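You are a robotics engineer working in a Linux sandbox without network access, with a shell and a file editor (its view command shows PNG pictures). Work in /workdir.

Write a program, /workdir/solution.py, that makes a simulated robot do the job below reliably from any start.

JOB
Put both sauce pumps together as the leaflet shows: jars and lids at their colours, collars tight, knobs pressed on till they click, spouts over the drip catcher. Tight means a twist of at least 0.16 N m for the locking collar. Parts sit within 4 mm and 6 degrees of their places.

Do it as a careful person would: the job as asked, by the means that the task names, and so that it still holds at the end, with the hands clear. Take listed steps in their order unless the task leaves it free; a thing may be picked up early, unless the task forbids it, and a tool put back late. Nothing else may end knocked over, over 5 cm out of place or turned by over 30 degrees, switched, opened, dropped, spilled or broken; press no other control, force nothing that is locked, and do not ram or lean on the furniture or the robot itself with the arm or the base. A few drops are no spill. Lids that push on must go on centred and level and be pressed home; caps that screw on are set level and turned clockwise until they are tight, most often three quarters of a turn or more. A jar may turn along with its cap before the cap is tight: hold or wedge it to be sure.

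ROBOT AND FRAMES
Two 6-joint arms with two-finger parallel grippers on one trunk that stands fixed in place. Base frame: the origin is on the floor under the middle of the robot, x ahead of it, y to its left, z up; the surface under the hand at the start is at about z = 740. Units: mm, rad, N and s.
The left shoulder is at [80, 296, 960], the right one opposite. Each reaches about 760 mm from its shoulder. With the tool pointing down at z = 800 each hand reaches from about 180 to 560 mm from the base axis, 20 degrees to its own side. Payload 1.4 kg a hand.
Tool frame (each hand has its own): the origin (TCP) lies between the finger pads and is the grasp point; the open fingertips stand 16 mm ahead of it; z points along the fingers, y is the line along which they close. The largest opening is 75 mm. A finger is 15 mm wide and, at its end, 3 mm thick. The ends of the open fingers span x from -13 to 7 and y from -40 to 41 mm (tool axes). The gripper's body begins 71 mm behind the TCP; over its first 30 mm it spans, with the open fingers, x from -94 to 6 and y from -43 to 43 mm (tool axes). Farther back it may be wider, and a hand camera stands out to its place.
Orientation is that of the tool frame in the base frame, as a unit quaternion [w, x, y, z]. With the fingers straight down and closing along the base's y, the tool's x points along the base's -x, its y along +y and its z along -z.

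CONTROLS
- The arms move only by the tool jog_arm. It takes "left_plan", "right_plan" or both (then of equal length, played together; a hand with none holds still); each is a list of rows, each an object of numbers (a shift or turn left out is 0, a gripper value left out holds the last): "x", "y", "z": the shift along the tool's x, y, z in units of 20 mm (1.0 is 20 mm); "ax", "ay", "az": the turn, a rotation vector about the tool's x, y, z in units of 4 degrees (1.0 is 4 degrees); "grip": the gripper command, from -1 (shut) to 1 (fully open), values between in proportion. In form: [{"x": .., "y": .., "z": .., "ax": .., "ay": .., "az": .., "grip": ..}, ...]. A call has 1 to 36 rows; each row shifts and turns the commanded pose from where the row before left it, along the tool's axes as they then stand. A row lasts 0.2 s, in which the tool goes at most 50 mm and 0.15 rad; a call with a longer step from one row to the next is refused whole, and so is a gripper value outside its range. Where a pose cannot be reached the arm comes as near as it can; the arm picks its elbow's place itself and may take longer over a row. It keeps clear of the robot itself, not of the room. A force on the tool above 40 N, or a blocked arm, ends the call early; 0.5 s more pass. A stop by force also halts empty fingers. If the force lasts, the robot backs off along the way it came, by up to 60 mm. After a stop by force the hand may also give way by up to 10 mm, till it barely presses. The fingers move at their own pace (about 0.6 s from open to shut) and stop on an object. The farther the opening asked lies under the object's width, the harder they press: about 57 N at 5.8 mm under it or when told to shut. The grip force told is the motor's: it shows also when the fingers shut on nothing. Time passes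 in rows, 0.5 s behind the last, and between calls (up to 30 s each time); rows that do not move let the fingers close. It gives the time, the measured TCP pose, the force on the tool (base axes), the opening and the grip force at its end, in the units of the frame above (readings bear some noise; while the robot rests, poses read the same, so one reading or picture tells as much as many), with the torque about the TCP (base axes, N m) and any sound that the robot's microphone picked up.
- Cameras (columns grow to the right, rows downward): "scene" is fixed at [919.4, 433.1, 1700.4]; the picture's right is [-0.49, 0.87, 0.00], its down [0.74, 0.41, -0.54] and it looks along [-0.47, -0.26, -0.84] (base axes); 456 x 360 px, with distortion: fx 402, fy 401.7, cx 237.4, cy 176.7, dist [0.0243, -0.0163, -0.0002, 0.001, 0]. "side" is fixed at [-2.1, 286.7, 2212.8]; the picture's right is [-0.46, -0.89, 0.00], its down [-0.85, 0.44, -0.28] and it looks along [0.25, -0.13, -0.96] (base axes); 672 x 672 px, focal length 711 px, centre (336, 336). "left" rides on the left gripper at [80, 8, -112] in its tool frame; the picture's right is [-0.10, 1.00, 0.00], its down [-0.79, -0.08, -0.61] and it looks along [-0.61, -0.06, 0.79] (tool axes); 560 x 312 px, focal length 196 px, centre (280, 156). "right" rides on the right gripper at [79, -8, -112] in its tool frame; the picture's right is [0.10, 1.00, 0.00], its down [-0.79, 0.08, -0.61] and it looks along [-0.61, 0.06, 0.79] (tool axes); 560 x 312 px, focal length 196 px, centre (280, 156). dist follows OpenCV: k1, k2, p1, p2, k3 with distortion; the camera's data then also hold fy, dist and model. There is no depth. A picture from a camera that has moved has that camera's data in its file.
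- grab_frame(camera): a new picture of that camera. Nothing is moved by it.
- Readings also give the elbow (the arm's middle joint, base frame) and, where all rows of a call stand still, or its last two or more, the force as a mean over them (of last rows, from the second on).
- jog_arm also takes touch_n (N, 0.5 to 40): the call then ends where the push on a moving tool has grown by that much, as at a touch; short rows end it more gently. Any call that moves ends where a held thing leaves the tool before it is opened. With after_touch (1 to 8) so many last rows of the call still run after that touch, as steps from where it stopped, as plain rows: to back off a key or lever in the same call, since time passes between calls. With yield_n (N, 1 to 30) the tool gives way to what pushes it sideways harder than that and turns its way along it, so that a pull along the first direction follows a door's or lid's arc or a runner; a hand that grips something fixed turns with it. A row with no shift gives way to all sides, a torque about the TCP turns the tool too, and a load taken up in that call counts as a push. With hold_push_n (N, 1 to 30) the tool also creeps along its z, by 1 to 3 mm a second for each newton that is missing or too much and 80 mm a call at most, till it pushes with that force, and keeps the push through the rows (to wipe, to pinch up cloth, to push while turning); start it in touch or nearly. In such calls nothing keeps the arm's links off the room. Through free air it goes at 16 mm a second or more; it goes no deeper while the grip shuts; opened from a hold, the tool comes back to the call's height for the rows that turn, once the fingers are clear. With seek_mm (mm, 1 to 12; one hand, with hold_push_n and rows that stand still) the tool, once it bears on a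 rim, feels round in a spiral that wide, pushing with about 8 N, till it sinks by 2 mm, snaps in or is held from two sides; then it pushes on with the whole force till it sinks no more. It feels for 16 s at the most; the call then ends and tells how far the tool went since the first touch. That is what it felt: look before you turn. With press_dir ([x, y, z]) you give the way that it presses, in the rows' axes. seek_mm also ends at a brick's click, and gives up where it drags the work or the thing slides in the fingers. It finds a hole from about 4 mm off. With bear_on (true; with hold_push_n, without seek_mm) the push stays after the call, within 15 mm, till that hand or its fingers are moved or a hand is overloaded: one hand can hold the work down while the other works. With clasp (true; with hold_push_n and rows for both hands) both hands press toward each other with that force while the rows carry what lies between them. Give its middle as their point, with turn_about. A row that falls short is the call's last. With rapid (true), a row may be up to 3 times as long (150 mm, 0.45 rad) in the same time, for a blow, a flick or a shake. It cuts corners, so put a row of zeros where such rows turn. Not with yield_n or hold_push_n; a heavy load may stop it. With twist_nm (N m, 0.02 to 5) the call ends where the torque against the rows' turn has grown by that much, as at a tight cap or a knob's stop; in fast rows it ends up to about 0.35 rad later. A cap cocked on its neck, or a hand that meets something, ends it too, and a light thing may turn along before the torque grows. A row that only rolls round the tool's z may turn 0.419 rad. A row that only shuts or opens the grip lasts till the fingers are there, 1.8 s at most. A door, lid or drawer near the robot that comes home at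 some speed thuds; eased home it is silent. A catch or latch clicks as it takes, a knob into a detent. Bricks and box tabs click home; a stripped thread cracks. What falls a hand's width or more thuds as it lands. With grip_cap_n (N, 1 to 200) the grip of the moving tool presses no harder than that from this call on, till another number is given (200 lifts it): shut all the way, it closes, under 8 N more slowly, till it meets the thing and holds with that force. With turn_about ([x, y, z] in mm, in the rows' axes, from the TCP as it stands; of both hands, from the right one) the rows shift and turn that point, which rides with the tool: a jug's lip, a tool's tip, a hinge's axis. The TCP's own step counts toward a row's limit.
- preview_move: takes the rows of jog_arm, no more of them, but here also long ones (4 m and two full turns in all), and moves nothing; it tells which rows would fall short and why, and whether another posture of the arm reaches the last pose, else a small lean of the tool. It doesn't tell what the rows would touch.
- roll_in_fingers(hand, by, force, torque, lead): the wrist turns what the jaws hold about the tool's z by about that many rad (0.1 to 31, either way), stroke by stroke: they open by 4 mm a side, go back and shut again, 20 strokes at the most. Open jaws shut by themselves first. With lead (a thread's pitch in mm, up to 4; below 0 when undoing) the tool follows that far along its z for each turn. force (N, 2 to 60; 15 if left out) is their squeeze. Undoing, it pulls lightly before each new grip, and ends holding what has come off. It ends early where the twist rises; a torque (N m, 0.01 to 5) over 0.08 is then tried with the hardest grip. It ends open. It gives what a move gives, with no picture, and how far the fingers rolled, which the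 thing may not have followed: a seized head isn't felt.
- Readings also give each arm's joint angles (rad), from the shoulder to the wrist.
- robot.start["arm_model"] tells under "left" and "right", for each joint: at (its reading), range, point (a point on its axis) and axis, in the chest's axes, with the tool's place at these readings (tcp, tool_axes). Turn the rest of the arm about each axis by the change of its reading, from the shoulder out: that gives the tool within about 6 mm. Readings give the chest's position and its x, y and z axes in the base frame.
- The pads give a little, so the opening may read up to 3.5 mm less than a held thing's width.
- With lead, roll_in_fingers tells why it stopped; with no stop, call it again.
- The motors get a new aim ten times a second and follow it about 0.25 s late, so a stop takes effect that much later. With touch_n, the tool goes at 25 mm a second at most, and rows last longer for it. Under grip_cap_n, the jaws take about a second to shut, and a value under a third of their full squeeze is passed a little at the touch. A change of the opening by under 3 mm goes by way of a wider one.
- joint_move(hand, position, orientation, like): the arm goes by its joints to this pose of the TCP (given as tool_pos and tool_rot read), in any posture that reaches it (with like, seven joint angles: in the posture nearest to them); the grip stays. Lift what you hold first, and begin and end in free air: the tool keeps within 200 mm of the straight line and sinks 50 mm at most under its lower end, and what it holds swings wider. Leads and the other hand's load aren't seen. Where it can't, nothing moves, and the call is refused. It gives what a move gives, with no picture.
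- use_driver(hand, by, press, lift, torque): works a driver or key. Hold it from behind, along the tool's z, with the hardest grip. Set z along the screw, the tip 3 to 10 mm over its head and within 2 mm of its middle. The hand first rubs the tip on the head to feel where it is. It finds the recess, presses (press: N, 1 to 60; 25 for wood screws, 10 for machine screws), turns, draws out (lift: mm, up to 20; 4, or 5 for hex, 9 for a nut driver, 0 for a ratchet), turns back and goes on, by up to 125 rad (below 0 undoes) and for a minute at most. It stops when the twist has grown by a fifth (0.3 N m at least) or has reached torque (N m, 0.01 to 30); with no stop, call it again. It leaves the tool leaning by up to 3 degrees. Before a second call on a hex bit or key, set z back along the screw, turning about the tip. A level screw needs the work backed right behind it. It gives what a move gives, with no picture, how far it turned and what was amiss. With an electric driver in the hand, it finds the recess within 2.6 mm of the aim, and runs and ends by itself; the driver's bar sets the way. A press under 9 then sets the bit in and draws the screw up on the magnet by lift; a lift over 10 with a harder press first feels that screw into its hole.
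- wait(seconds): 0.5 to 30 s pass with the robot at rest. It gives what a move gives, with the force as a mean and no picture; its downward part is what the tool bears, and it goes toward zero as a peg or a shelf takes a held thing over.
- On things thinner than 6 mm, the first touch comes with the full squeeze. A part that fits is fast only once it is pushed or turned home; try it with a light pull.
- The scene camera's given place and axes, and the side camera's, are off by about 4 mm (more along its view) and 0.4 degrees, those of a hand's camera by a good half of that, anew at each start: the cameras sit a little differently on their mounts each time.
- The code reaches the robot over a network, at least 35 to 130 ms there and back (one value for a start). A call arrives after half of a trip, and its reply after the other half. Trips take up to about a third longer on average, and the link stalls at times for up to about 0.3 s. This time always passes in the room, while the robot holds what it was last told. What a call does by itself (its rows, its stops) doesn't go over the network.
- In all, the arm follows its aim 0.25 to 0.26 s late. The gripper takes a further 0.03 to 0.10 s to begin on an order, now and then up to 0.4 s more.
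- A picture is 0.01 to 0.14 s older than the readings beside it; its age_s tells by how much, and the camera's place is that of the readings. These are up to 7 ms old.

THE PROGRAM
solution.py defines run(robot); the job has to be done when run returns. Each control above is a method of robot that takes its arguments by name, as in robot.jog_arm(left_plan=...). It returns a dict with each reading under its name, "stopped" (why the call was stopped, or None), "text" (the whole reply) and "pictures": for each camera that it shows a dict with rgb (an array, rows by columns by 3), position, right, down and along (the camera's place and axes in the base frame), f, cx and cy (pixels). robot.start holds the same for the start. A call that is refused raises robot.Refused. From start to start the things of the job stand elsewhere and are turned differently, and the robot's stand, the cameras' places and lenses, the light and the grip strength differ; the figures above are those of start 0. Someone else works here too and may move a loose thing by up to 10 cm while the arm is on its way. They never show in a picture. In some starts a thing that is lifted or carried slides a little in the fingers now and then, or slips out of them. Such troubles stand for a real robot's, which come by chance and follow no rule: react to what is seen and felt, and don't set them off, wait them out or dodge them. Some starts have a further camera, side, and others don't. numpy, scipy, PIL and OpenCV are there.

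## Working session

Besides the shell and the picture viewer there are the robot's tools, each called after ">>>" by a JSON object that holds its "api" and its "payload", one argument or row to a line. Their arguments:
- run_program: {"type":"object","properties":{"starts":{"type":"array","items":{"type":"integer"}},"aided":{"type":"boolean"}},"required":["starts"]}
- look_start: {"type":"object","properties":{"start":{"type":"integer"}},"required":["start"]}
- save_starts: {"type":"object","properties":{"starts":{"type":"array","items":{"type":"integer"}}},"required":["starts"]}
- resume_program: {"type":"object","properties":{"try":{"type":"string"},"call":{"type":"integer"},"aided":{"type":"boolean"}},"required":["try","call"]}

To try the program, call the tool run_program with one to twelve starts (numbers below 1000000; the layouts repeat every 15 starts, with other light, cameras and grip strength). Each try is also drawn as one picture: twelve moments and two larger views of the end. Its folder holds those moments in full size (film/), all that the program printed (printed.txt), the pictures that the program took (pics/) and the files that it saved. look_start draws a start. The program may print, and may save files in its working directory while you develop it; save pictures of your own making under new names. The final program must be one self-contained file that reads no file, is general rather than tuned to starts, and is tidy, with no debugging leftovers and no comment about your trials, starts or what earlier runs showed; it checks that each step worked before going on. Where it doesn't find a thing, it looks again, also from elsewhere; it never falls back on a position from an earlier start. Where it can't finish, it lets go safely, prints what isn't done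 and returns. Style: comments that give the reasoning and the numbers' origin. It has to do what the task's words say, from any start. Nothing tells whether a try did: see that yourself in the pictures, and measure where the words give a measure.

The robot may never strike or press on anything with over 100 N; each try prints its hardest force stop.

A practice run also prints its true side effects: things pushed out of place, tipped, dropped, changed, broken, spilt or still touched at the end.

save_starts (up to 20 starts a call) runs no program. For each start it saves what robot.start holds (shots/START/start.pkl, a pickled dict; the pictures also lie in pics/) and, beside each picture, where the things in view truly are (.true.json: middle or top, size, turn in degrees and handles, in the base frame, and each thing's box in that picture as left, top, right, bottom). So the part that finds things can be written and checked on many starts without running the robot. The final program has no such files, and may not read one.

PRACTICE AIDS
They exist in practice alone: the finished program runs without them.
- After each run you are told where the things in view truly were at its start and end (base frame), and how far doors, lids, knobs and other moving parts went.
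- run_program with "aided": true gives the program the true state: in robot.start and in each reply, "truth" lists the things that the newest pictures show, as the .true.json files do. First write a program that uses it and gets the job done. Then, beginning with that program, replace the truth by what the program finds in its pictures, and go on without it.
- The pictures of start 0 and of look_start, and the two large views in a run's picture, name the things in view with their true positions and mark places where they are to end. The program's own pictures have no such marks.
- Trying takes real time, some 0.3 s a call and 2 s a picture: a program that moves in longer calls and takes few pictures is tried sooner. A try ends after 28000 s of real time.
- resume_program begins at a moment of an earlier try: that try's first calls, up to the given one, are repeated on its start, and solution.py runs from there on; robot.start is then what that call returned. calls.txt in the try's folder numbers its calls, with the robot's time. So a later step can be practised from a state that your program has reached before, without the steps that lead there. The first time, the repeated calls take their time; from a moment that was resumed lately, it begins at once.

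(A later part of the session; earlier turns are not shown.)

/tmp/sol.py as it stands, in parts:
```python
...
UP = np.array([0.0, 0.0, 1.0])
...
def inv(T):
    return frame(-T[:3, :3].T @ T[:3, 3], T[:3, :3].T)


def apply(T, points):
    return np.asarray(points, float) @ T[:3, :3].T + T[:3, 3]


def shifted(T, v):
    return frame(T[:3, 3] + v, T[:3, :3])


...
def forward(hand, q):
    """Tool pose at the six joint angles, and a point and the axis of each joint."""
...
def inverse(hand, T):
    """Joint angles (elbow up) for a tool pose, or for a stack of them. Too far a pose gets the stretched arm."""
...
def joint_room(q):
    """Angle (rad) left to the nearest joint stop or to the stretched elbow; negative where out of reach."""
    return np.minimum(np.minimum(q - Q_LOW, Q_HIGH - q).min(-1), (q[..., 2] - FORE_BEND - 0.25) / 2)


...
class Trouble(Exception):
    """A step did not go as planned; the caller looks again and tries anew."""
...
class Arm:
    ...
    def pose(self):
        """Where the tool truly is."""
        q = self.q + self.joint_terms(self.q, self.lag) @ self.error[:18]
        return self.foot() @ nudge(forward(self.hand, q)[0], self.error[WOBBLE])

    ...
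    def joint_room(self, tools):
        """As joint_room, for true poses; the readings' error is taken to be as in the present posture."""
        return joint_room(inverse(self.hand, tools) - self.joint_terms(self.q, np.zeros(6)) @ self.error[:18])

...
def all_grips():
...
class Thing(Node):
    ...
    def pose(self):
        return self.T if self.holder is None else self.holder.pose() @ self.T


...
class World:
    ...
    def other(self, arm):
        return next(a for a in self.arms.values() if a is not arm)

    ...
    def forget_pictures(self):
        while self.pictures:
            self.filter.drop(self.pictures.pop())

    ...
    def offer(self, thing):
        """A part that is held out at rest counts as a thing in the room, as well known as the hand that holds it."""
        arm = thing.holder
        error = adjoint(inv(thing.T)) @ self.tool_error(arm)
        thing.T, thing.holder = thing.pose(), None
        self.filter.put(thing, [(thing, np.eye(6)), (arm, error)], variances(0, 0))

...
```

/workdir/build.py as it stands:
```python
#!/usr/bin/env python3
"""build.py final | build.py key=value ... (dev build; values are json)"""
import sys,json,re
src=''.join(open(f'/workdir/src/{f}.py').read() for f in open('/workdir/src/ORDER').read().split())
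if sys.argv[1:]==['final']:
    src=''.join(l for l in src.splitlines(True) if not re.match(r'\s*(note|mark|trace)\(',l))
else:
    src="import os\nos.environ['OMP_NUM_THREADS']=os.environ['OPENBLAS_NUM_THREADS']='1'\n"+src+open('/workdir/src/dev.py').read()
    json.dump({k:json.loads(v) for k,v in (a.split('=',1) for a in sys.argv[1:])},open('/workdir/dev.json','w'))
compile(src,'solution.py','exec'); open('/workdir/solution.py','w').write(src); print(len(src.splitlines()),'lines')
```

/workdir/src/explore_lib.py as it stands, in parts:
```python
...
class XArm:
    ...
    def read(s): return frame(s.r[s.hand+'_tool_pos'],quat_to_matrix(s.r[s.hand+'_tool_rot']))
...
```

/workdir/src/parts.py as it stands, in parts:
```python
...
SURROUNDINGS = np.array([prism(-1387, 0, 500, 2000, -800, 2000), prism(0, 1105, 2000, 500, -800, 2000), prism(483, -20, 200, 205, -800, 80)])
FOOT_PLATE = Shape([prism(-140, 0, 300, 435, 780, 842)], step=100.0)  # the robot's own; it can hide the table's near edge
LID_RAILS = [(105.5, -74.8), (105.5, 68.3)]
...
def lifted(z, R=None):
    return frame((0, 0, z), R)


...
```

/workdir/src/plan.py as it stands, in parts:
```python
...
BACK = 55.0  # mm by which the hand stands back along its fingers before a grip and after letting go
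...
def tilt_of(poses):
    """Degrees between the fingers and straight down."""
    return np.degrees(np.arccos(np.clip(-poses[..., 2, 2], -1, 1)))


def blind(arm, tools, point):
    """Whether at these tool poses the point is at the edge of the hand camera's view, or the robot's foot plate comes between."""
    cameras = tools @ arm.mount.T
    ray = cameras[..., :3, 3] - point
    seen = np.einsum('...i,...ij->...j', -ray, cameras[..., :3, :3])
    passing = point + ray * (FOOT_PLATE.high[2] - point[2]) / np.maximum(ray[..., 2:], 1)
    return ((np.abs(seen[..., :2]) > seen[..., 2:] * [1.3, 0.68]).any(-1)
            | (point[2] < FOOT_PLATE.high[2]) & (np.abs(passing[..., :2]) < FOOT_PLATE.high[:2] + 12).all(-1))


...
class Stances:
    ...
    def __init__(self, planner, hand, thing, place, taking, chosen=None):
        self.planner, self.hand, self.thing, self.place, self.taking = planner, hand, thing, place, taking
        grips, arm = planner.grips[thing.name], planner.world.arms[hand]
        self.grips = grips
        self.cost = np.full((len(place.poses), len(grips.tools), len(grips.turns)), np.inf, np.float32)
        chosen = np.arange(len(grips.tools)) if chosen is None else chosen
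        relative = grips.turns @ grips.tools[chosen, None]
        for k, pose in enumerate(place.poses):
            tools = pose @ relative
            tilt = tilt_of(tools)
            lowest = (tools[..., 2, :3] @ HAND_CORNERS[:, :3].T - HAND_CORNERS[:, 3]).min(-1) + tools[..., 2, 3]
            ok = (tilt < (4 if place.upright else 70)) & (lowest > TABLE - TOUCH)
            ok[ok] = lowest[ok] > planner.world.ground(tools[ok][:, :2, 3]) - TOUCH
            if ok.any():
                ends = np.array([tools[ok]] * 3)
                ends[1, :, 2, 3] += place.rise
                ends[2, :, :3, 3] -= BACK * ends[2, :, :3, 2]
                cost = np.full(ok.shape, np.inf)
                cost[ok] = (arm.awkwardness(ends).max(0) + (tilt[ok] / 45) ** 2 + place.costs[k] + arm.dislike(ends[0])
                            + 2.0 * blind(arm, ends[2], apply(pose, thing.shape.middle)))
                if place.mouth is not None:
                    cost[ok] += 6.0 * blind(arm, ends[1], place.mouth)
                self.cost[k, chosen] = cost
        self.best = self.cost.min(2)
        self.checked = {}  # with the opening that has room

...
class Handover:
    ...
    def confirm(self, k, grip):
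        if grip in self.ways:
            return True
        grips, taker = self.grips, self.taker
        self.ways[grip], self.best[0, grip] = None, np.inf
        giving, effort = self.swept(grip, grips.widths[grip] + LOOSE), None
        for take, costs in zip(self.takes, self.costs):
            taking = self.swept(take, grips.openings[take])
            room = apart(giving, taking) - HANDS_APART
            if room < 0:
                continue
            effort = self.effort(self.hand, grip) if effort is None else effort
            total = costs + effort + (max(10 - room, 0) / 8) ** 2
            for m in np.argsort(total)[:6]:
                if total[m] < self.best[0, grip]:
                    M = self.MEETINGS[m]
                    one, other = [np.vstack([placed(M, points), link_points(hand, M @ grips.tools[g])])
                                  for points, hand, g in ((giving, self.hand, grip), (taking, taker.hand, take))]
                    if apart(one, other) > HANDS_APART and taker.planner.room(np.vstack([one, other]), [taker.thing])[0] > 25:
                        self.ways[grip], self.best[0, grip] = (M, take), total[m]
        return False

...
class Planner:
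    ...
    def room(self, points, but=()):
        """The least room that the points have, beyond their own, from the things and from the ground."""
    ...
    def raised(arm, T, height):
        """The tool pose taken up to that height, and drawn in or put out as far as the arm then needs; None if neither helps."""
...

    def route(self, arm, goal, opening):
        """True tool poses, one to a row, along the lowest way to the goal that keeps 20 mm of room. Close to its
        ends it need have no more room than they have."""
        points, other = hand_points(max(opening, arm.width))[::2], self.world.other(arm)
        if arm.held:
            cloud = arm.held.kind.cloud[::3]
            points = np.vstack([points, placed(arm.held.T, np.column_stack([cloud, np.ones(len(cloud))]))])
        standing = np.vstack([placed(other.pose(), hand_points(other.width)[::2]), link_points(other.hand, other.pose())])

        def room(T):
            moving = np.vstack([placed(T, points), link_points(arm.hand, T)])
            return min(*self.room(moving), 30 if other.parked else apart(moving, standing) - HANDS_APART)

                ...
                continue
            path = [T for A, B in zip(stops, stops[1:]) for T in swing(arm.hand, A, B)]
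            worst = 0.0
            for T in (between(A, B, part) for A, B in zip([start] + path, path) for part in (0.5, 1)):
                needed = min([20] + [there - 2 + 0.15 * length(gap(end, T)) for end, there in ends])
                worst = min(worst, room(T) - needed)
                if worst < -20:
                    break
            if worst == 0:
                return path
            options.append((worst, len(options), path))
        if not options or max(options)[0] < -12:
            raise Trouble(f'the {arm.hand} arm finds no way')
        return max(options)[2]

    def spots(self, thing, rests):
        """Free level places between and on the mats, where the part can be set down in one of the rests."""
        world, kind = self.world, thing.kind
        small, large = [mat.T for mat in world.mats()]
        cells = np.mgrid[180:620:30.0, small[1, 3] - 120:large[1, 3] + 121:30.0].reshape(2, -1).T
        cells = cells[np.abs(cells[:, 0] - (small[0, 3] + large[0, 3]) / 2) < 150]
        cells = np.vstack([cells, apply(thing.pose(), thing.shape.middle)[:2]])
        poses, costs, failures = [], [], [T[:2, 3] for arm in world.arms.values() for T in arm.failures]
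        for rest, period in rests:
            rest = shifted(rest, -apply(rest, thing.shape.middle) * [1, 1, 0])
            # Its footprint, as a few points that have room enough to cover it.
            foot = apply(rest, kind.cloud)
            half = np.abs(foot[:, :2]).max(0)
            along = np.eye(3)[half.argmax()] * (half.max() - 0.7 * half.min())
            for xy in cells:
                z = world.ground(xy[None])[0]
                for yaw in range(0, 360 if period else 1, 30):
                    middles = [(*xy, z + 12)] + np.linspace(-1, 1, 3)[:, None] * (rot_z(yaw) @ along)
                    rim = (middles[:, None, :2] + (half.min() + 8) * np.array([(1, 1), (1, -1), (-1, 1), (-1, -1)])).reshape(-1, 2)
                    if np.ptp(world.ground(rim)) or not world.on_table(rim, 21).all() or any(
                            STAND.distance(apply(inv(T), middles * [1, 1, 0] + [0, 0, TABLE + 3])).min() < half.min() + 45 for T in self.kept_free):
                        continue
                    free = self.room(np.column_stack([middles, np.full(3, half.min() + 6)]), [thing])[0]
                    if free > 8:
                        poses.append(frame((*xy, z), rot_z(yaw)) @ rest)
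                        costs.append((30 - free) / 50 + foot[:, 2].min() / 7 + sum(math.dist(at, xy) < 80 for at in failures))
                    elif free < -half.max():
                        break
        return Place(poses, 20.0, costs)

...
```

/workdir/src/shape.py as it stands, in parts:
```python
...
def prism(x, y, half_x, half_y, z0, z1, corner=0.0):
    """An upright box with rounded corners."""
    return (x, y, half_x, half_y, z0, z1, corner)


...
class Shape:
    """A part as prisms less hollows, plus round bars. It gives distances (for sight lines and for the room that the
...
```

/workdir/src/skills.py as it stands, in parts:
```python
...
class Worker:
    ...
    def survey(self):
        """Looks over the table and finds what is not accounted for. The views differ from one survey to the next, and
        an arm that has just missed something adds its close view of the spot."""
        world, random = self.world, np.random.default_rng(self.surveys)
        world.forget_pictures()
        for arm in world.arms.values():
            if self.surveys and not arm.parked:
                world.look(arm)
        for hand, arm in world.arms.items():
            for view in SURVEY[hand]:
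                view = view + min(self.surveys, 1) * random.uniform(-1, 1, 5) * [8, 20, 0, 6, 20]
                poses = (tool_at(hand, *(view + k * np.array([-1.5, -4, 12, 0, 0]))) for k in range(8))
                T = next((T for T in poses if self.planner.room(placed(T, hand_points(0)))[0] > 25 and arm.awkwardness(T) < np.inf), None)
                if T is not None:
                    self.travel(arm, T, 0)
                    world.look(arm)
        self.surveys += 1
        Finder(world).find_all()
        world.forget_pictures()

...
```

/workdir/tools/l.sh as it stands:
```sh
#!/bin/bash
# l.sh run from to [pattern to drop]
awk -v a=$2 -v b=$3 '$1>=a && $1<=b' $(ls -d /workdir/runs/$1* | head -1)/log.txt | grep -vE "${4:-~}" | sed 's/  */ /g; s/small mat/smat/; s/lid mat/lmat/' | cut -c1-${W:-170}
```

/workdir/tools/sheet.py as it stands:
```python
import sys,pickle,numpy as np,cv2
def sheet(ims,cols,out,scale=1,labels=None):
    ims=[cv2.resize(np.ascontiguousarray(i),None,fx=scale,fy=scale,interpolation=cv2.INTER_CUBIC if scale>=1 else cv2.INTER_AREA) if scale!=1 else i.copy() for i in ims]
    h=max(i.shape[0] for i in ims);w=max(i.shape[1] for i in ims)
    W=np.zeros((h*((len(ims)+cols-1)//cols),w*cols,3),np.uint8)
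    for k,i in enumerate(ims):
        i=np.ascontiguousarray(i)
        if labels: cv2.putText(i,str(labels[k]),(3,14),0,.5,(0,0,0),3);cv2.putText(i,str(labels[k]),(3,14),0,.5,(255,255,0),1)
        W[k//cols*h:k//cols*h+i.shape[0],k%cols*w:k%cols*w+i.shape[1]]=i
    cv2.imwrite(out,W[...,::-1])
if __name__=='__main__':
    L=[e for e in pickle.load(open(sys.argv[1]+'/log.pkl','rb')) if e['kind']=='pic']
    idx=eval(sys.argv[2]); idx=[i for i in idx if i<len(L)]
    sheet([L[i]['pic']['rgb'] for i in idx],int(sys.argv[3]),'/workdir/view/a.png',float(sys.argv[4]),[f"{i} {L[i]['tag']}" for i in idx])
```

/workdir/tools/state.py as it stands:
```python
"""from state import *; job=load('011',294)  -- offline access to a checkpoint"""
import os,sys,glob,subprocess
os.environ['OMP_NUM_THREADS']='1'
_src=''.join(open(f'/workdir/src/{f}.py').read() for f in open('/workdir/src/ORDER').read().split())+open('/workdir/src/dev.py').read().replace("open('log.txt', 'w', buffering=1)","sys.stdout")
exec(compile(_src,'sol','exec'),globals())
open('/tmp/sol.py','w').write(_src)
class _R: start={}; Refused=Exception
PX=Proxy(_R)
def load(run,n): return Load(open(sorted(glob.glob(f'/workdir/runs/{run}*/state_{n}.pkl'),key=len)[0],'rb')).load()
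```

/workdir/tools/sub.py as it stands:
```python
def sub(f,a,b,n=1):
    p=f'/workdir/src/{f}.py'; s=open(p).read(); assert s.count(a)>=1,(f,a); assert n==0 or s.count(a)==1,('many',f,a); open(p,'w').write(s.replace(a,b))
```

```bash
cd /workdir; W=190 bash tools/l.sh 030_start0 308 334 'MARK';echo; W=190 bash tools/l.sh 030_start7 204 228 'MARK'; echo;  W=250 bash tools/l.sh 030_start13 250 262 'MARK'; grep -n "def swing" -A25 src/kin.py
```

```text
 309 445 HEARD set()
 311 450 fit smat:0.58/218/s1.0 stand:0.79/142/s1.3 body:0.61/175/s1.5 yellow jar:0.00/0! yellow lid:0.80/184/s1.6
 311 450 GLINT 3.82 [ 1.3 19.4 262.8]
 311 450 LEG spring [331.7 -91.7 758.2] left True False 3.40 20.20
 315 464 fit smat:0.55/174/s2.4 spring:0.72/86/s0.4
 315 464 change [-0.6 -0.5 0.4][ 0.2 -0. 0.3]
 316 466 at [3.8 4.7 3.5]
 317 466 fit smat:0.51/153/s1.1 spring:0.66/79/s0.6
 317 466 seen [3.4 4.4 3.6]
 321 471 settled [2.7 2.9 3.5]
 322 472 TROUBLE the left hand does not get at the spring
 322 472 LEG spring [330.6 -91.7 758.2] left True False 3.40 20.20
 325 484 fit smat:0.58/256/s1.4 spring:0.45/82/s0.5
 325 484 change [-0.8 -0.9 -0.3][-0.2 -0. 0.3]
 326 486 at [-0.1 -2.7 2.4]
 327 486 fit smat:0.52/217/s1.3 spring:0.44/82/s0.5
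 327 486 seen [ 0.2 -2.7 2.9]
 331 491 settled [ 0. -2. 2.7]
 332 492 width 19.00 20.20 57.10
 334 493 fit smat:0.52/263/s1.5 spring:0.45/48/s0.7
 334 493 in hand [ 1.6 0. -2.2][-0.3 0.3 -0.2]

 204 309 HEARD set()
 205 309 fit smat:0.59/379/s1.1 stand:0.63/358/s0.7 body:0.75/141/s0.3 yellow jar:0.52/5/s0.1! yellow lid:0.71/214/s1.2
 205 309 SITS 0.71 213.69 [ 0.7 -0.1 -1.8][ 0.7 0.2 -0.5]
 205 309 LEG ball [495.6 -61.9 745.6] right True False 1.40 13.80
 209 318 fit smat:0.49/201/s1.4 ball:0.53/48/s0.3
 209 318 change [-0.1 0.7 -0.1][-0. -0. -0.]
 210 321 at [-0. 0.5 7.7]
 211 321 fit smat:0.50/152/s1.4 ball:0.51/46/s0.3
 211 321 seen [ 0.1 -0.3 8.4]
 215 326 settled [ 0.2 -0.5 7.9]
 216 327 TROUBLE the right hand does not get at the ball
 216 327 LEG ball [495. -61.8 745.4] left True False 1.60 13.80
 220 338 fit smat:0.47/216/s2.0 ball:0.53/48/s0.6
 220 338 change [-1.3 0.8 -0.4][-0. 0. 0.]
 221 340 at [1.5 1.2 2.2]
 222 340 fit smat:0.47/202/s1.9 ball:0.62/48/s1.7
 222 340 seen [0.7 1.7 2.5]
 226 345 settled [0.9 1.5 2.3]
 227 346 width 12.00 13.80 54.80

 250 415 fit lmat:0.66/226/s0.9 stand:0.71/458/s0.7 body:0.70/139/s1.0 yellow jar:0.55/6/s0.1! yellow lid:0.71/222/s0.7
 250 415 SITS 0.71 221.83 [-0.3 -0. -1.3][-0.1 -0.3 -0.5]
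 250 415 LEG ball [182.2 -32.2 747.3] left True False 0.70 13.80
 252 421 << jog_arm {'left hand out of reach, approached as far as the arm can': "row 15 (row 15: the arm would meet the robot's body; short by 8.0 mm and 0.052 rad)"}
 252 421 TROUBLE the left arm was stopped: out of reach
 252 421 LEG ball [182.2 -32.2 747.3] left False False 2.90 13.80
 255 429 fit smat:0.70/184/s1.7 ball:0.89/48/s0.1
 255 429 change [-0.2 0. -0.1][0. 0. 0.]
 256 432 at [ 0.8 -0.7 1.8]
 257 432 fit smat:0.04/80/s0.4! ball:0.07/48/s0.1!
 258 434 TROUBLE the ball was lost from sight
173:def swing(hand, A, B, pace=44.0):
174-    """Tool poses from A to B with the joints turning evenly, no farther apart than a row can go."""
175-    a, b = inverse(hand, A), inverse(hand, B)
176-    poses = [forward(hand, a + (b - a) * k / 8)[0] for k in range(9)]
177-    n = math.ceil(8 * max(length(gap(P, Q)) for P, Q in zip(poses, poses[1:])) / pace - 0.01)
178-    return [forward(hand, a + (b - a) * (k + 1) / n)[0] for k in range(n)]
179-
180-
181-def tool_jacobian(hand, q):
182-    """How the tool shifts and turns, along its own axes, with each joint."""
183-    T, points, axes = forward(hand, q)
184-    return np.hstack([np.cross(axes, T[:3, 3] - points) @ T[:3, :3], axes @ T[:3, :3]]).T
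185-
186-
187-def gravity_torque(hand, q):
188-    """Torque (N m) of the links' weight about each joint, from rough masses (kg) at the links' middles."""
189-    T, points, axes = forward(hand, q)
190-    masses = [((points[2] + points[3]) / 2, 1.0, 3), (points[4], 0.8, 4), (apply(T, [-40, 0, -100]), 0.9, 6),
191-              ((points[1] + points[2]) / 2, 1.2, 2)]
192-    torque = np.zeros(6)
193-    for at, mass, joints in masses:
194-        arm = at - points[:joints]
195-        torque[:joints] += 9.8e-3 * mass * (axes[:joints, 1] * arm[:, 0] - axes[:joints, 0] * arm[:, 1])
196-    return torque
```

```bash
cd /workdir; grep -nE "LEG ball|TROUBLE|<<|fit.*ball| at " runs/030_start13/log.txt | awk -F: '$1>150' | cut -d: -f2- | sed 's/  */ /g' | cut -c1-200 | sed -n 1,60p; python3 tools/looks.py 030_start13 "[255,257,300,301,347,349]" 2 1.4
```

```text
 230 392 at [ 0.6 -1.1 1.2]
 250 415 LEG ball [182.2 -32.2 747.3] left True False 0.70 13.80
 252 421 << jog_arm {'left hand out of reach, approached as far as the arm can': "row 15 (row 15: the arm would meet the robot's body; short by 8.0 mm and 0.052 rad)"}
 252 421 TROUBLE the left arm was stopped: out of reach
 252 421 LEG ball [182.2 -32.2 747.3] left False False 2.90 13.80
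 255 429 fit small mat:0.70/184/s1.7 ball:0.89/48/s0.1
 256 432 at [ 0.8 -0.7 1.8]
 257 432 fit small mat:0.04/80/s0.4! ball:0.07/48/s0.1!
 258 434 TROUBLE the ball was lost from sight
 296 483 LEG ball [182.3 -31.8 747.3] right False False 2.80 13.80
 299 499 fit small mat:0.51/124/s1.4 ball:0.90/48/s0.6
 300 502 at [ 0.2 -1.8 0.3]
 301 502 fit small mat:0.03/73/s0.2! ball:0.04/48/s0.1!
 302 504 TROUBLE the ball was lost from sight
 339 554 LEG ball [181.4 -31.8 747. ] right False False 3.30 13.80
 342 570 fit small mat:0.60/61/s0.8 ball:0.91/48/s0.6
 343 571 << jog_arm {'right hand out of reach, approached as far as the arm can': "row 2 (row 2: the arm would meet the robot's body; short by 11.0 mm and 0.0 rad)"}
 344 572 TROUBLE the right arm was stopped: out of reach
 344 572 LEG ball [182.1 -30.6 747. ] right False False 3.30 13.80
 347 581 fit small mat:0.59/121/s1.5 ball:0.91/48/s0.2
 348 584 at [ 1.6 -1. 3.5]
 349 584 fit small mat:0.07/53/s0.3! ball:0.06/48/s0.3!
 350 586 TROUBLE the ball was lost from sight
 387 634 LEG ball [182.3 -31.5 747.3] left False False 3.40 13.80
 391 652 fit small mat:0.61/71/s0.7 ball:0.07/48/s0.5!
 392 652 fit small mat:0.63/60/s0.4 ball:0.22/48/s2.4!
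 392 652 TROUBLE the ball was lost from sight
 426 700 LEG ball [274.4 -61. 755.3] left True False 0.30 13.80
 430 714 fit small mat:0.69/226/s1.4 ball:0.46/48/s0.1
 431 716 at [-0.1 0.3 -0.3]
 432 716 fit small mat:0.50/214/s1.4 ball:0.59/48/s1.2
 435 719 fit small mat:0.56/217/s1.2 ball:0.71/31/s0.2
 437 722 fit lid mat:0.56/419/s1.9 stand:0.61/246/s2.1 body:0.85/101/s1.5 red jar:0.48/12/s0.4! red lid:0.74/200/s0.6 ball:0.69/32/s0.3
 439 723 fit lid mat:0.57/420/s1.1 stand:0.56/281/s1.2 body:0.83/92/s0.3 red jar:0.50/12/s0.5! red lid:0.73/210/s0.2 ball:0.79/32/s0.2
 444 728 TROUBLE no ball is to be seen
 482 777 LEG ball [182.5 -32.2 747.4] left True False 0.70 13.80
 486 791 fit small mat:0.65/129/s1.3 ball:0.74/48/s0.5
 487 794 at [ 1.7 -0.1 0.5]
 488 794 fit small mat:0.68/80/s0.8 ball:0.01/48/s0.0!
 489 796 TROUBLE the ball was lost from sight
 525 844 LEG ball [182.8 -31.8 747.1] right False False 3.20 13.80
 528 861 fit small mat:0.54/233/s1.0 ball:0.11/48/s1.8!
 529 861 fit small mat:0.54/234/s0.6 ball:0.24/35/s3.2!
 529 861 TROUBLE the ball was lost from sight
 564 909 TROUBLE no way was found to move the ball
```

View /workdir/view/a.png

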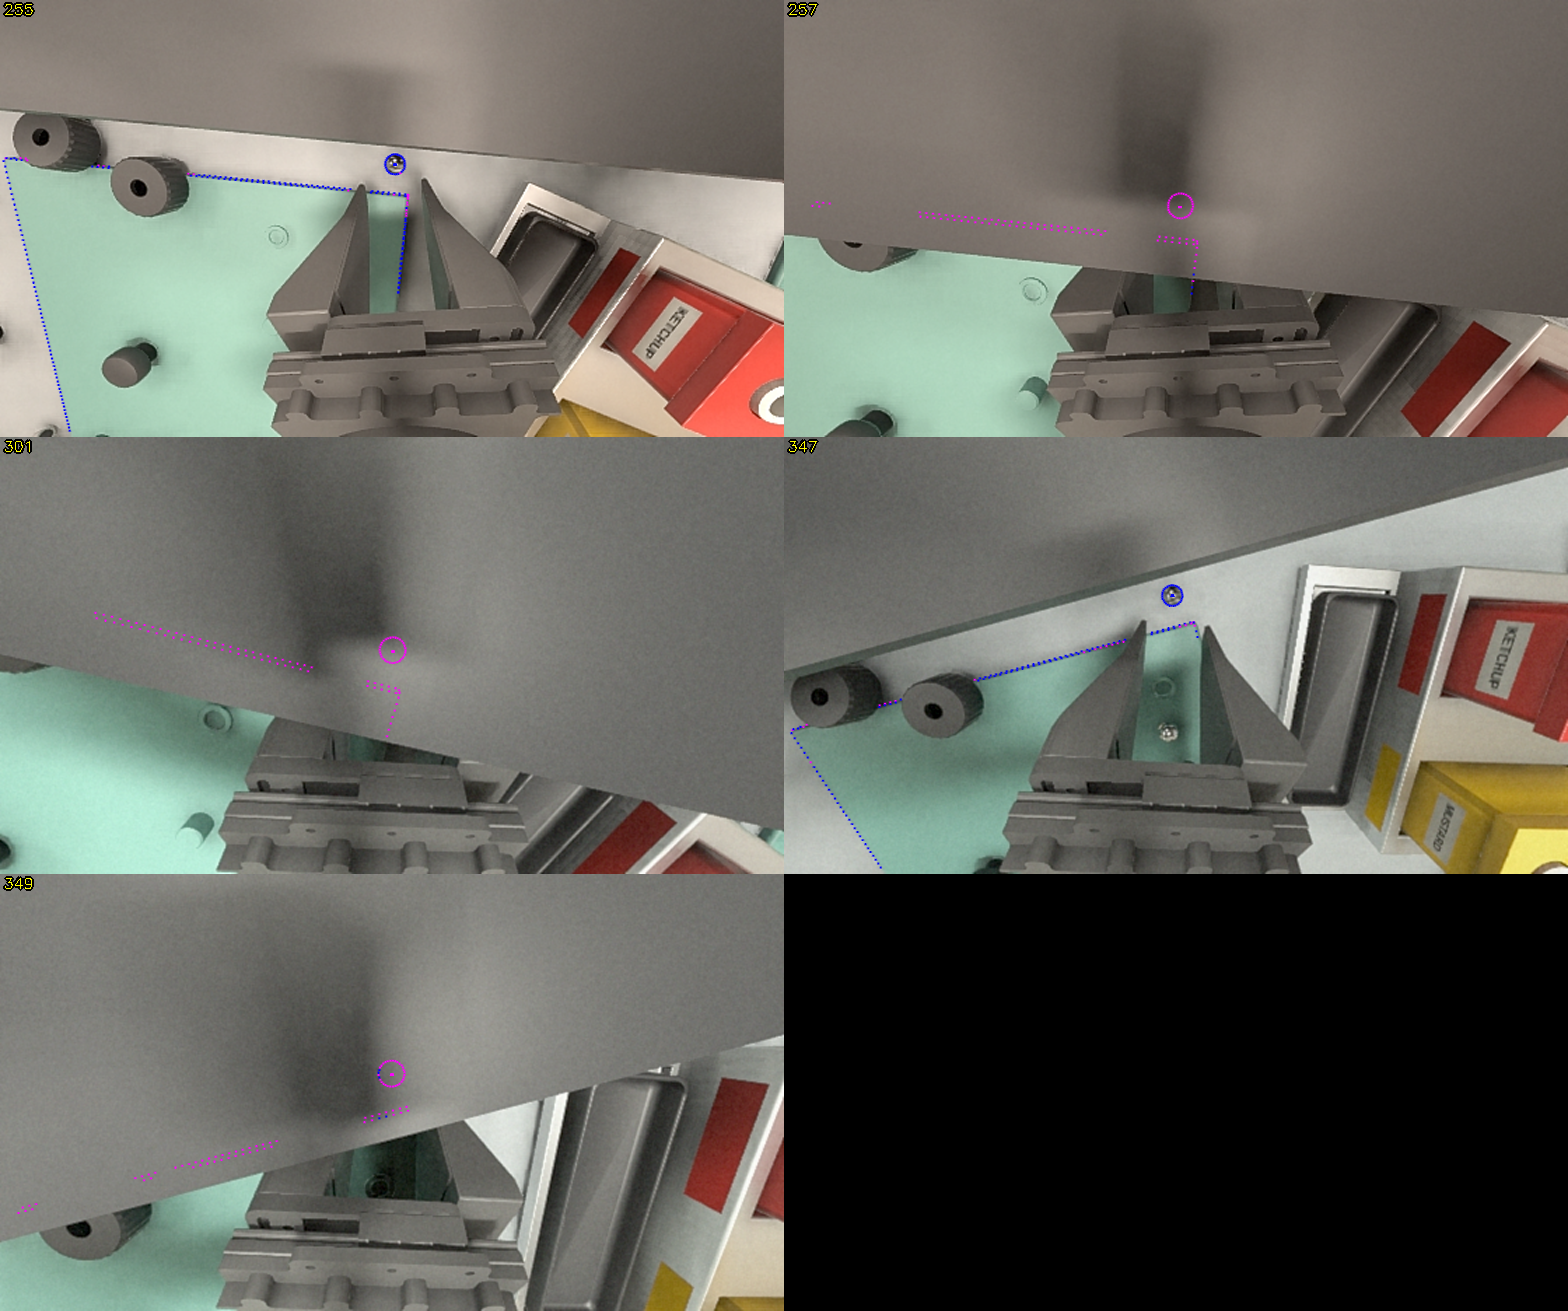

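```bash
cd /workdir; python3 - <<'EOF'
import pickle, numpy as np
np.set_printoptions(precision=2, suppress=True)
E={255:((0,110),(784,180)),257:((0,236),(784,318)),301:((0,233),(784,391)),347:((0,231),(784,30)),349:((0,366),(784,160))}
A=[];b=[]
for n,(p,q) in E.items():
    D=pickle.load(open(f'runs/030_start13/looks/{n}.pkl','rb')); T=D['T']
    r=[T[:3,:3]@np.array([(u/1.4-280)/196,(v/1.4-156)/196,1]) for u,v in (p,q)]
    nn=np.cross(*r); nn/=np.linalg.norm(nn)
    print(n,T[:3,3],nn, [ (z, round((nn@T[:3,3]-nn[2]*z-nn[1]*T[1,3])/nn[0],1)) for z in (780,820,842,860)])
    A.append(nn[[0,2]]); b.append(nn[[0,2]]@T[[0,2],3])
print(np.linalg.lstsq(np.array(A),np.array(b),rcond=None))
EOF
```

```text
255 [173.71 -26.48 941.99] [ 1.   -0.01 -0.02] [(780, np.float64(170.3)), (820, np.float64(171.1)), (842, np.float64(171.6)), (860, np.float64(172.0))]
257 [154.08 -29.86 896.78] [ 0.9  -0.01  0.43] [(780, np.float64(209.6)), (820, np.float64(190.6)), (842, np.float64(180.1)), (860, np.float64(171.6))]
301 [152.98 -44.71 891.51] [0.86 0.02 0.51] [(780, np.float64(219.4)), (820, np.float64(195.6)), (842, np.float64(182.5)), (860, np.float64(171.8))]
347 [177.21 -35.8  939.09] [ 1.   -0.02 -0.07] [(780, np.float64(166.7)), (820, np.float64(169.4)), (842, np.float64(170.8)), (860, np.float64(172.0))]
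349 [158.21 -30.44 891.78] [ 0.93 -0.01  0.38] [(780, np.float64(203.5)), (820, np.float64(187.3)), (842, np.float64(178.4)), (860, np.float64(171.1))]
(array([171.89, 859.19]), array([0.3]), np.int32(2), array([2.17, 0.55]))
```

```bash
cd /workdir/tools; python3 - <<'EOF'
from sub import sub
sub('parts', "FOOT_PLATE = Shape([prism(-140, 0, 300, 435, 780, 842)], step=100.0)", "FOOT_PLATE = Shape([prism(-140, 0, 302, 435, 780, 859)], step=100.0)")
sub('plan', "FOOT_PLATE.high[:2] + 12).all(-1))", "FOOT_PLATE.high[:2] + 15).all(-1))")
sub('plan', "+ 2.0 * blind(arm, ends[2], apply(pose, thing.shape.middle)))", "+ [0.5, 4.0] @ blind(arm, ends[::2], apply(pose, thing.shape.middle)))")
sub('skills', '''        world.forget_pictures()
        return fits
''', '''        world.forget_pictures()
        for thing, fit in fits.items():
            if not fit.good and blind(arm, arm.pose(), apply(thing.pose(), thing.shape.middle)):
                fit.count = 0  # that it is not seen tells nothing
        return fits
''')
EOF
cat > rt.py <<'EOF'
from state import *
import sys
run,n=sys.argv[1],int(sys.argv[2])
job=load(run,n); w=job.world; P=job.planner
for arm in w.arms.values():
    if arm.held:
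        leg=job.legs[arm.hand]; th=arm.held
        print(arm.hand, th.name, 'pose', arm.pose()[:3,3], 'tilt', tilt_of(arm.pose()), 'room', arm.joint_room(arm.pose()), arm.q*57.3)
        goal=shifted(leg.goal@leg.last_turn, UP*float(sys.argv[3]))@inv(th.T)
        if leg.onward: arm=w.other(arm); w.offer(th); goal=th.T@leg.onward.grip@lifted(-BACK)
        print('goal',goal[:3,3],tilt_of(goal),arm.joint_room(goal), inverse(arm.hand,goal)*57.3)
        import inspect
        src=open('/workdir/src/plan.py').read(); a=src.index('    def route('); b=src.index('    def spots(')
        code='class Q:\n'+src[a:b].replace("            if worst == 0:","            print(round(height),round(worst,1),T[:3,3],round(room(T),1),[round(e[1],1) for e in ends],len(path))\n            if worst == 0:").replace("                continue","                print(round(height),'unreachable',[T is None for T in stops]); continue")
        exec(code); 
        try: Q.route(P,arm,goal,leg.onward.opening if leg.onward else 0)
        except Trouble as e: print(e)
        break
EOF
python3 rt.py 030_start4 207 97; python3 rt.py 030_start13 132 57; python3 rt.py 030_start0 681 0
```

```text
left body pose [682.6 543.3 845.3] tilt 55.79497210632645 room 0.24323949196130817 [-23.8  62.2  56.1   4.7  77.4 -12.5]
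goal [355.3  20.9 949.4] 57.31695165557391 0.15026081232164734 [ 59.8  34.6  75.6  81.6 146.5 104.2]
0 -25.3 [683.9 458.2 840.4] -11.3 [np.float64(3.2), np.float64(14.0)] 21
870 -22.9 [661.6 339.  857.6] -2.9 [np.float64(3.2), np.float64(14.0)] 22
900 -21.5 [625.2 252.9 877.4] -1.5 [np.float64(3.2), np.float64(14.0)] 23
930 -22.2 [527.  124.5 898.2] -2.2 [np.float64(3.2), np.float64(14.0)] 23
960 -21.2 [518.  113.8 918.3] -1.2 [np.float64(3.2), np.float64(14.0)] 25
990 -17.3 [355.3  20.9 949.4] 14.0 [np.float64(3.2), np.float64(14.0)] 27
1020 unreachable [False, False, True, False]
1050 unreachable [False, False, True, False]
1080 unreachable [False, False, True, False]
1110 unreachable [False, False, True, False]
1140 unreachable [False, False, True, False]
1170 unreachable [False, False, True, False]
the left arm finds no way
left yellow jar pose [277.5 628.2 831.6] tilt 24.15098391281517 room 0.7064357036832168 [-59.9  23.9 111.1  27.5  75.4 -40.5]
goal [373.9 156.  878. ] 24.55658265106105 0.473586072229633 [ 19.8  19.7 104.2  56.4  65.5 -89.7]
0 -23.0 [402.  447.2 848.8] -3.0 [np.float64(12.2), np.float64(14.0)] 18
857 -22.9 [401.3 446.9 863.6] -2.9 [np.float64(12.2), np.float64(14.0)] 19
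887 -22.9 [401.1 446.8 884.7] -2.9 [np.float64(12.2), np.float64(14.0)] 21
917 -21.6 [401.1 446.8 914.7] -1.6 [np.float64(12.2), np.float64(14.0)] 21
947 -12.3 [373.9 156.  878. ] 14.0 [np.float64(12.2), np.float64(14.0)] 23
977 -15.9 [373.9 156.  878. ] 14.0 [np.float64(12.2), np.float64(14.0)] 25
1007 -19.5 [373.9 156.  878. ] 14.0 [np.float64(12.2), np.float64(14.0)] 26
1037 unreachable [False, False, True, False]
1067 unreachable [False, False, True, False]
1097 unreachable [False, False, True, False]
1127 unreachable [False, True, True, False]
1157 unreachable [False, True, True, False]
the left arm finds no way
right spout pose [ 299.7   -4.  1021.3] tilt 42.57802728188801 room 0.6917649486773351 [-30.9   3.3 107.2  40.9 126.9 -68.7]
goal [ 233.6   58.6 1084.9] 46.842312386308286 0.5009260110957514 [ 82.3 -19.4 116.2  55.7 129.5 -88.9]
0 -21.9 [ 317.5  163.6 1040.4] -1.9 [30.0, np.float64(21.9)] 27
1005 -17.3 [ 233.6   58.6 1084.9] 21.9 [30.0, np.float64(21.9)] 28
1035 unreachable [False, True, False, False]
1065 unreachable [False, True, False, False]
1095 unreachable [False, True, False, False]
1125 unreachable [False, True, False, False]
1155 unreachable [False, True, False, False]
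1185 unreachable [False, True, False, False]
1215 unreachable [False, True, False, False]
1245 unreachable [False, True, True, False]
1275 unreachable [False, True, True, False]
1305 unreachable [False, True, True, False]
the left arm finds no way
```

```bash
cd /workdir/tools; python3 - <<'EOF'
from sub import sub
sub('plan', '''    def route(self, arm, goal, opening):
        """True tool poses, one to a row, along the lowest way to the goal that keeps 20 mm of room. Close to its
        ends it need have no more room than they have."""
''', '''    def detours(self, arm, *ends):
        """Stops between two tool poses: ever higher over both, and then by way of random postures in front of the robot."""
        for height in [0, *(min(T[2, 3] for T in ends) + np.arange(25, 330, 30))]:
            yield [self.raised(arm, T, height) for T in ends]
        middle = np.mean([inverse(arm.hand, T) for T in ends], 0)
        vias = [forward(arm.hand, q)[0] for q in middle + self.random.normal(0, 0.35, (300, 6))]
        for via in [T for T in vias if T[0, 3] > 240 and 900 < T[2, 3] < 1150 and arm.joint_room(T) > 0.05][:80]:
            first, last = [self.raised(arm, T, T[2, 3] + self.random.uniform(-20, 110)) for T in ends]
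            yield [first, via, last]

    def route(self, arm, goal, opening):
        """True tool poses, one to a row, along the plainest way to the goal that keeps 20 mm of room. Close to its
        ends it need have no more room than they have."""
''')
sub('plan', '''        start, options = arm.pose(), []
        ends = [(T, room(T)) for T in (start, goal)]
        heights = [0] + list(min(start[2, 3], goal[2, 3]) + np.arange(25, 330, 30))
        for height in heights:
            stops = [start] + [self.raised(arm, T, height) for T in (start, goal)] + [goal]
            if any(T is None for T in stops):
                continue
''', '''        start, best, least = arm.pose(), None, -12.0
        ends = [(T, room(T)) for T in (start, goal)]
        for detour in self.detours(arm, start, goal):
            if least > -3 and len(detour) > 2:
                break
            if any(T is None for T in detour):
                continue
            stops = [start, *detour, goal]
''')
sub('plan', '''                if worst < -20:
                    break
            if worst == 0:
                return path
            options.append((worst, len(options), path))
        if not options or max(options)[0] < -12:
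            raise Trouble(f'the {arm.hand} arm finds no way')
        return max(options)[2]
''', '''                if worst <= least:
                    break
            if worst == 0:
                return path
            if worst > least:
                best, least = path, worst
        if best is None:
            raise Trouble(f'the {arm.hand} arm finds no way')
        return best
''')
sub('plan', '''        self.world, self.grips = world, all_grips()
''', '''        self.world, self.grips, self.random = world, all_grips(), np.random.default_rng(0)
''')
sub('dev', "            job.__dict__.setdefault('unconfirmed', [])", "            job.planner.__dict__.setdefault('random', np.random.default_rng(0)); job.__dict__.setdefault('unconfirmed', [])")
EOF
cat > rt.py <<'EOF'
from state import *
import sys
run,n=sys.argv[1],int(sys.argv[2])
job=load(run,n); w=job.world; P=job.planner
for arm in w.arms.values():
    if arm.held:
        leg=job.legs[arm.hand]; th=arm.held
        goal=shifted(leg.goal@leg.last_turn, UP*float(sys.argv[3]))@inv(th.T)
        if leg.onward: arm=w.other(arm); w.offer(th); goal=th.T@leg.onward.grip@lifted(-BACK)
        src=open('/workdir/src/plan.py').read(); a=src.index('    def route('); b=src.index('    def spots(')
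        exec('class Q:\n'+src[a:b].replace("            if worst == 0:","            if worst>least: print('  ',len(detour),round(worst,1),len(path),end='')\n            if worst == 0:"))
        for seed in range(3):
            P.random=np.random.default_rng(seed); t=time.time()
            try: Q.route(P,arm,goal,leg.onward.opening if leg.onward else 0)
            except Trouble as e: print(e)
            print('   t',round(time.time()-t,1))
        break
EOF
python3 rt.py 030_start4 207 97; python3 rt.py 030_start13 132 57; python3 rt.py 030_start0 681 0
```

```text
   3 0.0 22   t 0.5
   3 0.0 24   t 0.5
   3 -10.1 24   3 0.0 25   t 0.5
   3 -7.8 23   3 0.0 26   t 0.6
   3 -2.3 21   t 0.4
   3 -11.8 35   3 -4.2 22   3 -1.4 27   t 0.8
   3 -9.3 27   3 -5.3 30   3 -4.9 29   t 4.7
   3 -8.0 29   3 -6.7 27   3 -5.4 30   3 -4.0 28   3 -0.9 28   t 3.1
   3 -5.6 30   3 -3.8 28   t 4.7
```

```bash
cd /workdir; ls runs/030_start4/state_* | head -5; ./build.py calls=200 minutes=6 trace=0 stop=1 resume='["030_start4",56]'; cat dev.json
```

```text
runs/030_start4/state_117.pkl
runs/030_start4/state_136.pkl
runs/030_start4/state_158.pkl
runs/030_start4/state_195.pkl
runs/030_start4/state_207.pkl
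2819 lines
{"calls": 200, "minutes": 6, "trace": 0, "stop": 1, "resume": ["030_start4", 56]}
```

>>> {"api": "resume_program", "payload": {
  "try": "030_start4",
  "call": 56,
  "aided": true
}}

```text
start 4: the program ran to its end; ended at 177 s after 27 calls; force stops 0; side effects: none; picture: runs/031_start4/film.png
truly, at the start (base frame, mm): pump stand middle [521.0, 51.0, 766.0], turned -175.0 degrees; drip catcher middle [377.0, 405.0, 757.0], turned -90.0 degrees; red sauce jar middle [477.0, 333.0, 790.0], turned 104.0 degrees; pump body middle [704.0, 566.0, 792.0], turned 158.0 degrees; red jar lid middle [420.0, 245.0, 764.0], turned -90.0 degrees; valve ball middle [504.0, -297.0, 755.0], turned -96.0 degrees; pump spring middle [505.0, -157.0, 770.0], turned -100.0 degrees; pump plunger middle [600.0, -105.0, 792.0], turned -90.0 degrees; pump spout middle [577.0, -265.0, 782.0], turned -90.0 degrees; yellow sauce jar middle [521.0, 507.0, 790.0], turned 123.0 degrees; pump body middle [634.0, 367.0, 800.0], turned -172.0 degrees; yellow jar lid middle [563.0, 245.0, 764.0], turned -90.0 degrees; valve ball middle [356.0, -212.0, 755.0], turned 100.0 degrees; pump spring middle [313.0, -245.0, 762.0], turned 88.0 degrees; pump plunger middle [600.0, -175.0, 792.0], turned -90.0 degrees; pump spout middle [643.0, -308.0, 752.0], turned 158.0 degrees
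truly, at the end (base frame, mm): pump stand middle [404.0, 84.0, 766.0], turned -172.0 degrees; drip catcher middle [397.0, 143.0, 756.0], turned -172.0 degrees; red sauce jar middle [477.0, 333.0, 790.0], turned 104.0 degrees; pump body middle [704.0, 566.0, 792.0], turned 158.0 degrees; red jar lid middle [420.0, 245.0, 764.0], turned -90.0 degrees; valve ball middle [504.0, -297.0, 755.0], turned -96.0 degrees; pump spring middle [505.0, -157.0, 770.0], turned -100.0 degrees; pump plunger middle [600.0, -105.0, 792.0], turned -90.0 degrees; pump spout middle [577.0, -265.0, 782.0], turned -90.0 degrees; yellow sauce jar middle [521.0, 507.0, 790.0], turned 123.0 degrees; pump body middle [634.0, 367.0, 800.0], turned -172.0 degrees; yellow jar lid middle [563.0, 245.0, 764.0], turned -90.0 degrees; valve ball middle [356.0, -212.0, 755.0], turned 100.0 degrees; pump spring middle [313.0, -245.0, 762.0], turned 88.0 degrees; pump plunger middle [600.0, -175.0, 792.0], turned -90.0 degrees; pump spout middle [643.0, -308.0, 752.0], turned 158.0 degrees
```

```bash
cd /workdir; W=150 bash tools/l.sh 031_start4 66 90 'MARK'; ./build.py calls=1400 minutes=40 trace=0
```

```text
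 66 130 fit lmat:0.71/98/s0.8 catcher:0.70/221/s1.5
 66 130 in hand [ 0.8 -0.1 1.5][0.2 0.4 0.3]
 68 134 fit lmat:0.74/155/s1.2 stand:0.68/464/s2.0 catcher:0.69/217/s0.2
 70 136 fit lmat:0.73/145/s1.6 stand:0.67/464/s0.8 catcher:0.73/222/s2.9
 71 137 over [-1.7 0.2 4.1]
 72 139 sank -4 [ 4.5 -1. 10. ] [-3.8 1.3 4.9]
 73 146 circled [ 6.8 -2.8 9. ] [ 2.2 -1.2 1.8]
 74 154 circled [ 4.9 -3.9 9.6] [ 3.8 -1. 2.7]
 77 157 fit lmat:0.72/147/s1.4 stand:0.67/465/s0.9 catcher:0.72/220/s1.9
 77 157 over [ 0.2 -0. 4.1]
 78 159 sank -4 [ 1.8 -0.5 10.9] [-1.3 -0.5 7.7]
 79 166 circled [ 9.1 -2.5 9.6] [ 3. -1.8 2.1]
 80 174 circled [-0.4 -0.5 3.8] [ 2.6 -1.3 -0.1]
 82 177 HEARD set()
 83 177 fit lmat:0.63/206/s0.5 stand:0.66/470/s0.8 catcher:0.72/277/s0.8
 83 177 SITS 0.72 276.78 [-1.2 1.3 -0.3][-0.3 -0. -0.2]
 83 177 END cpu 11 MB 88
2819 lines
```

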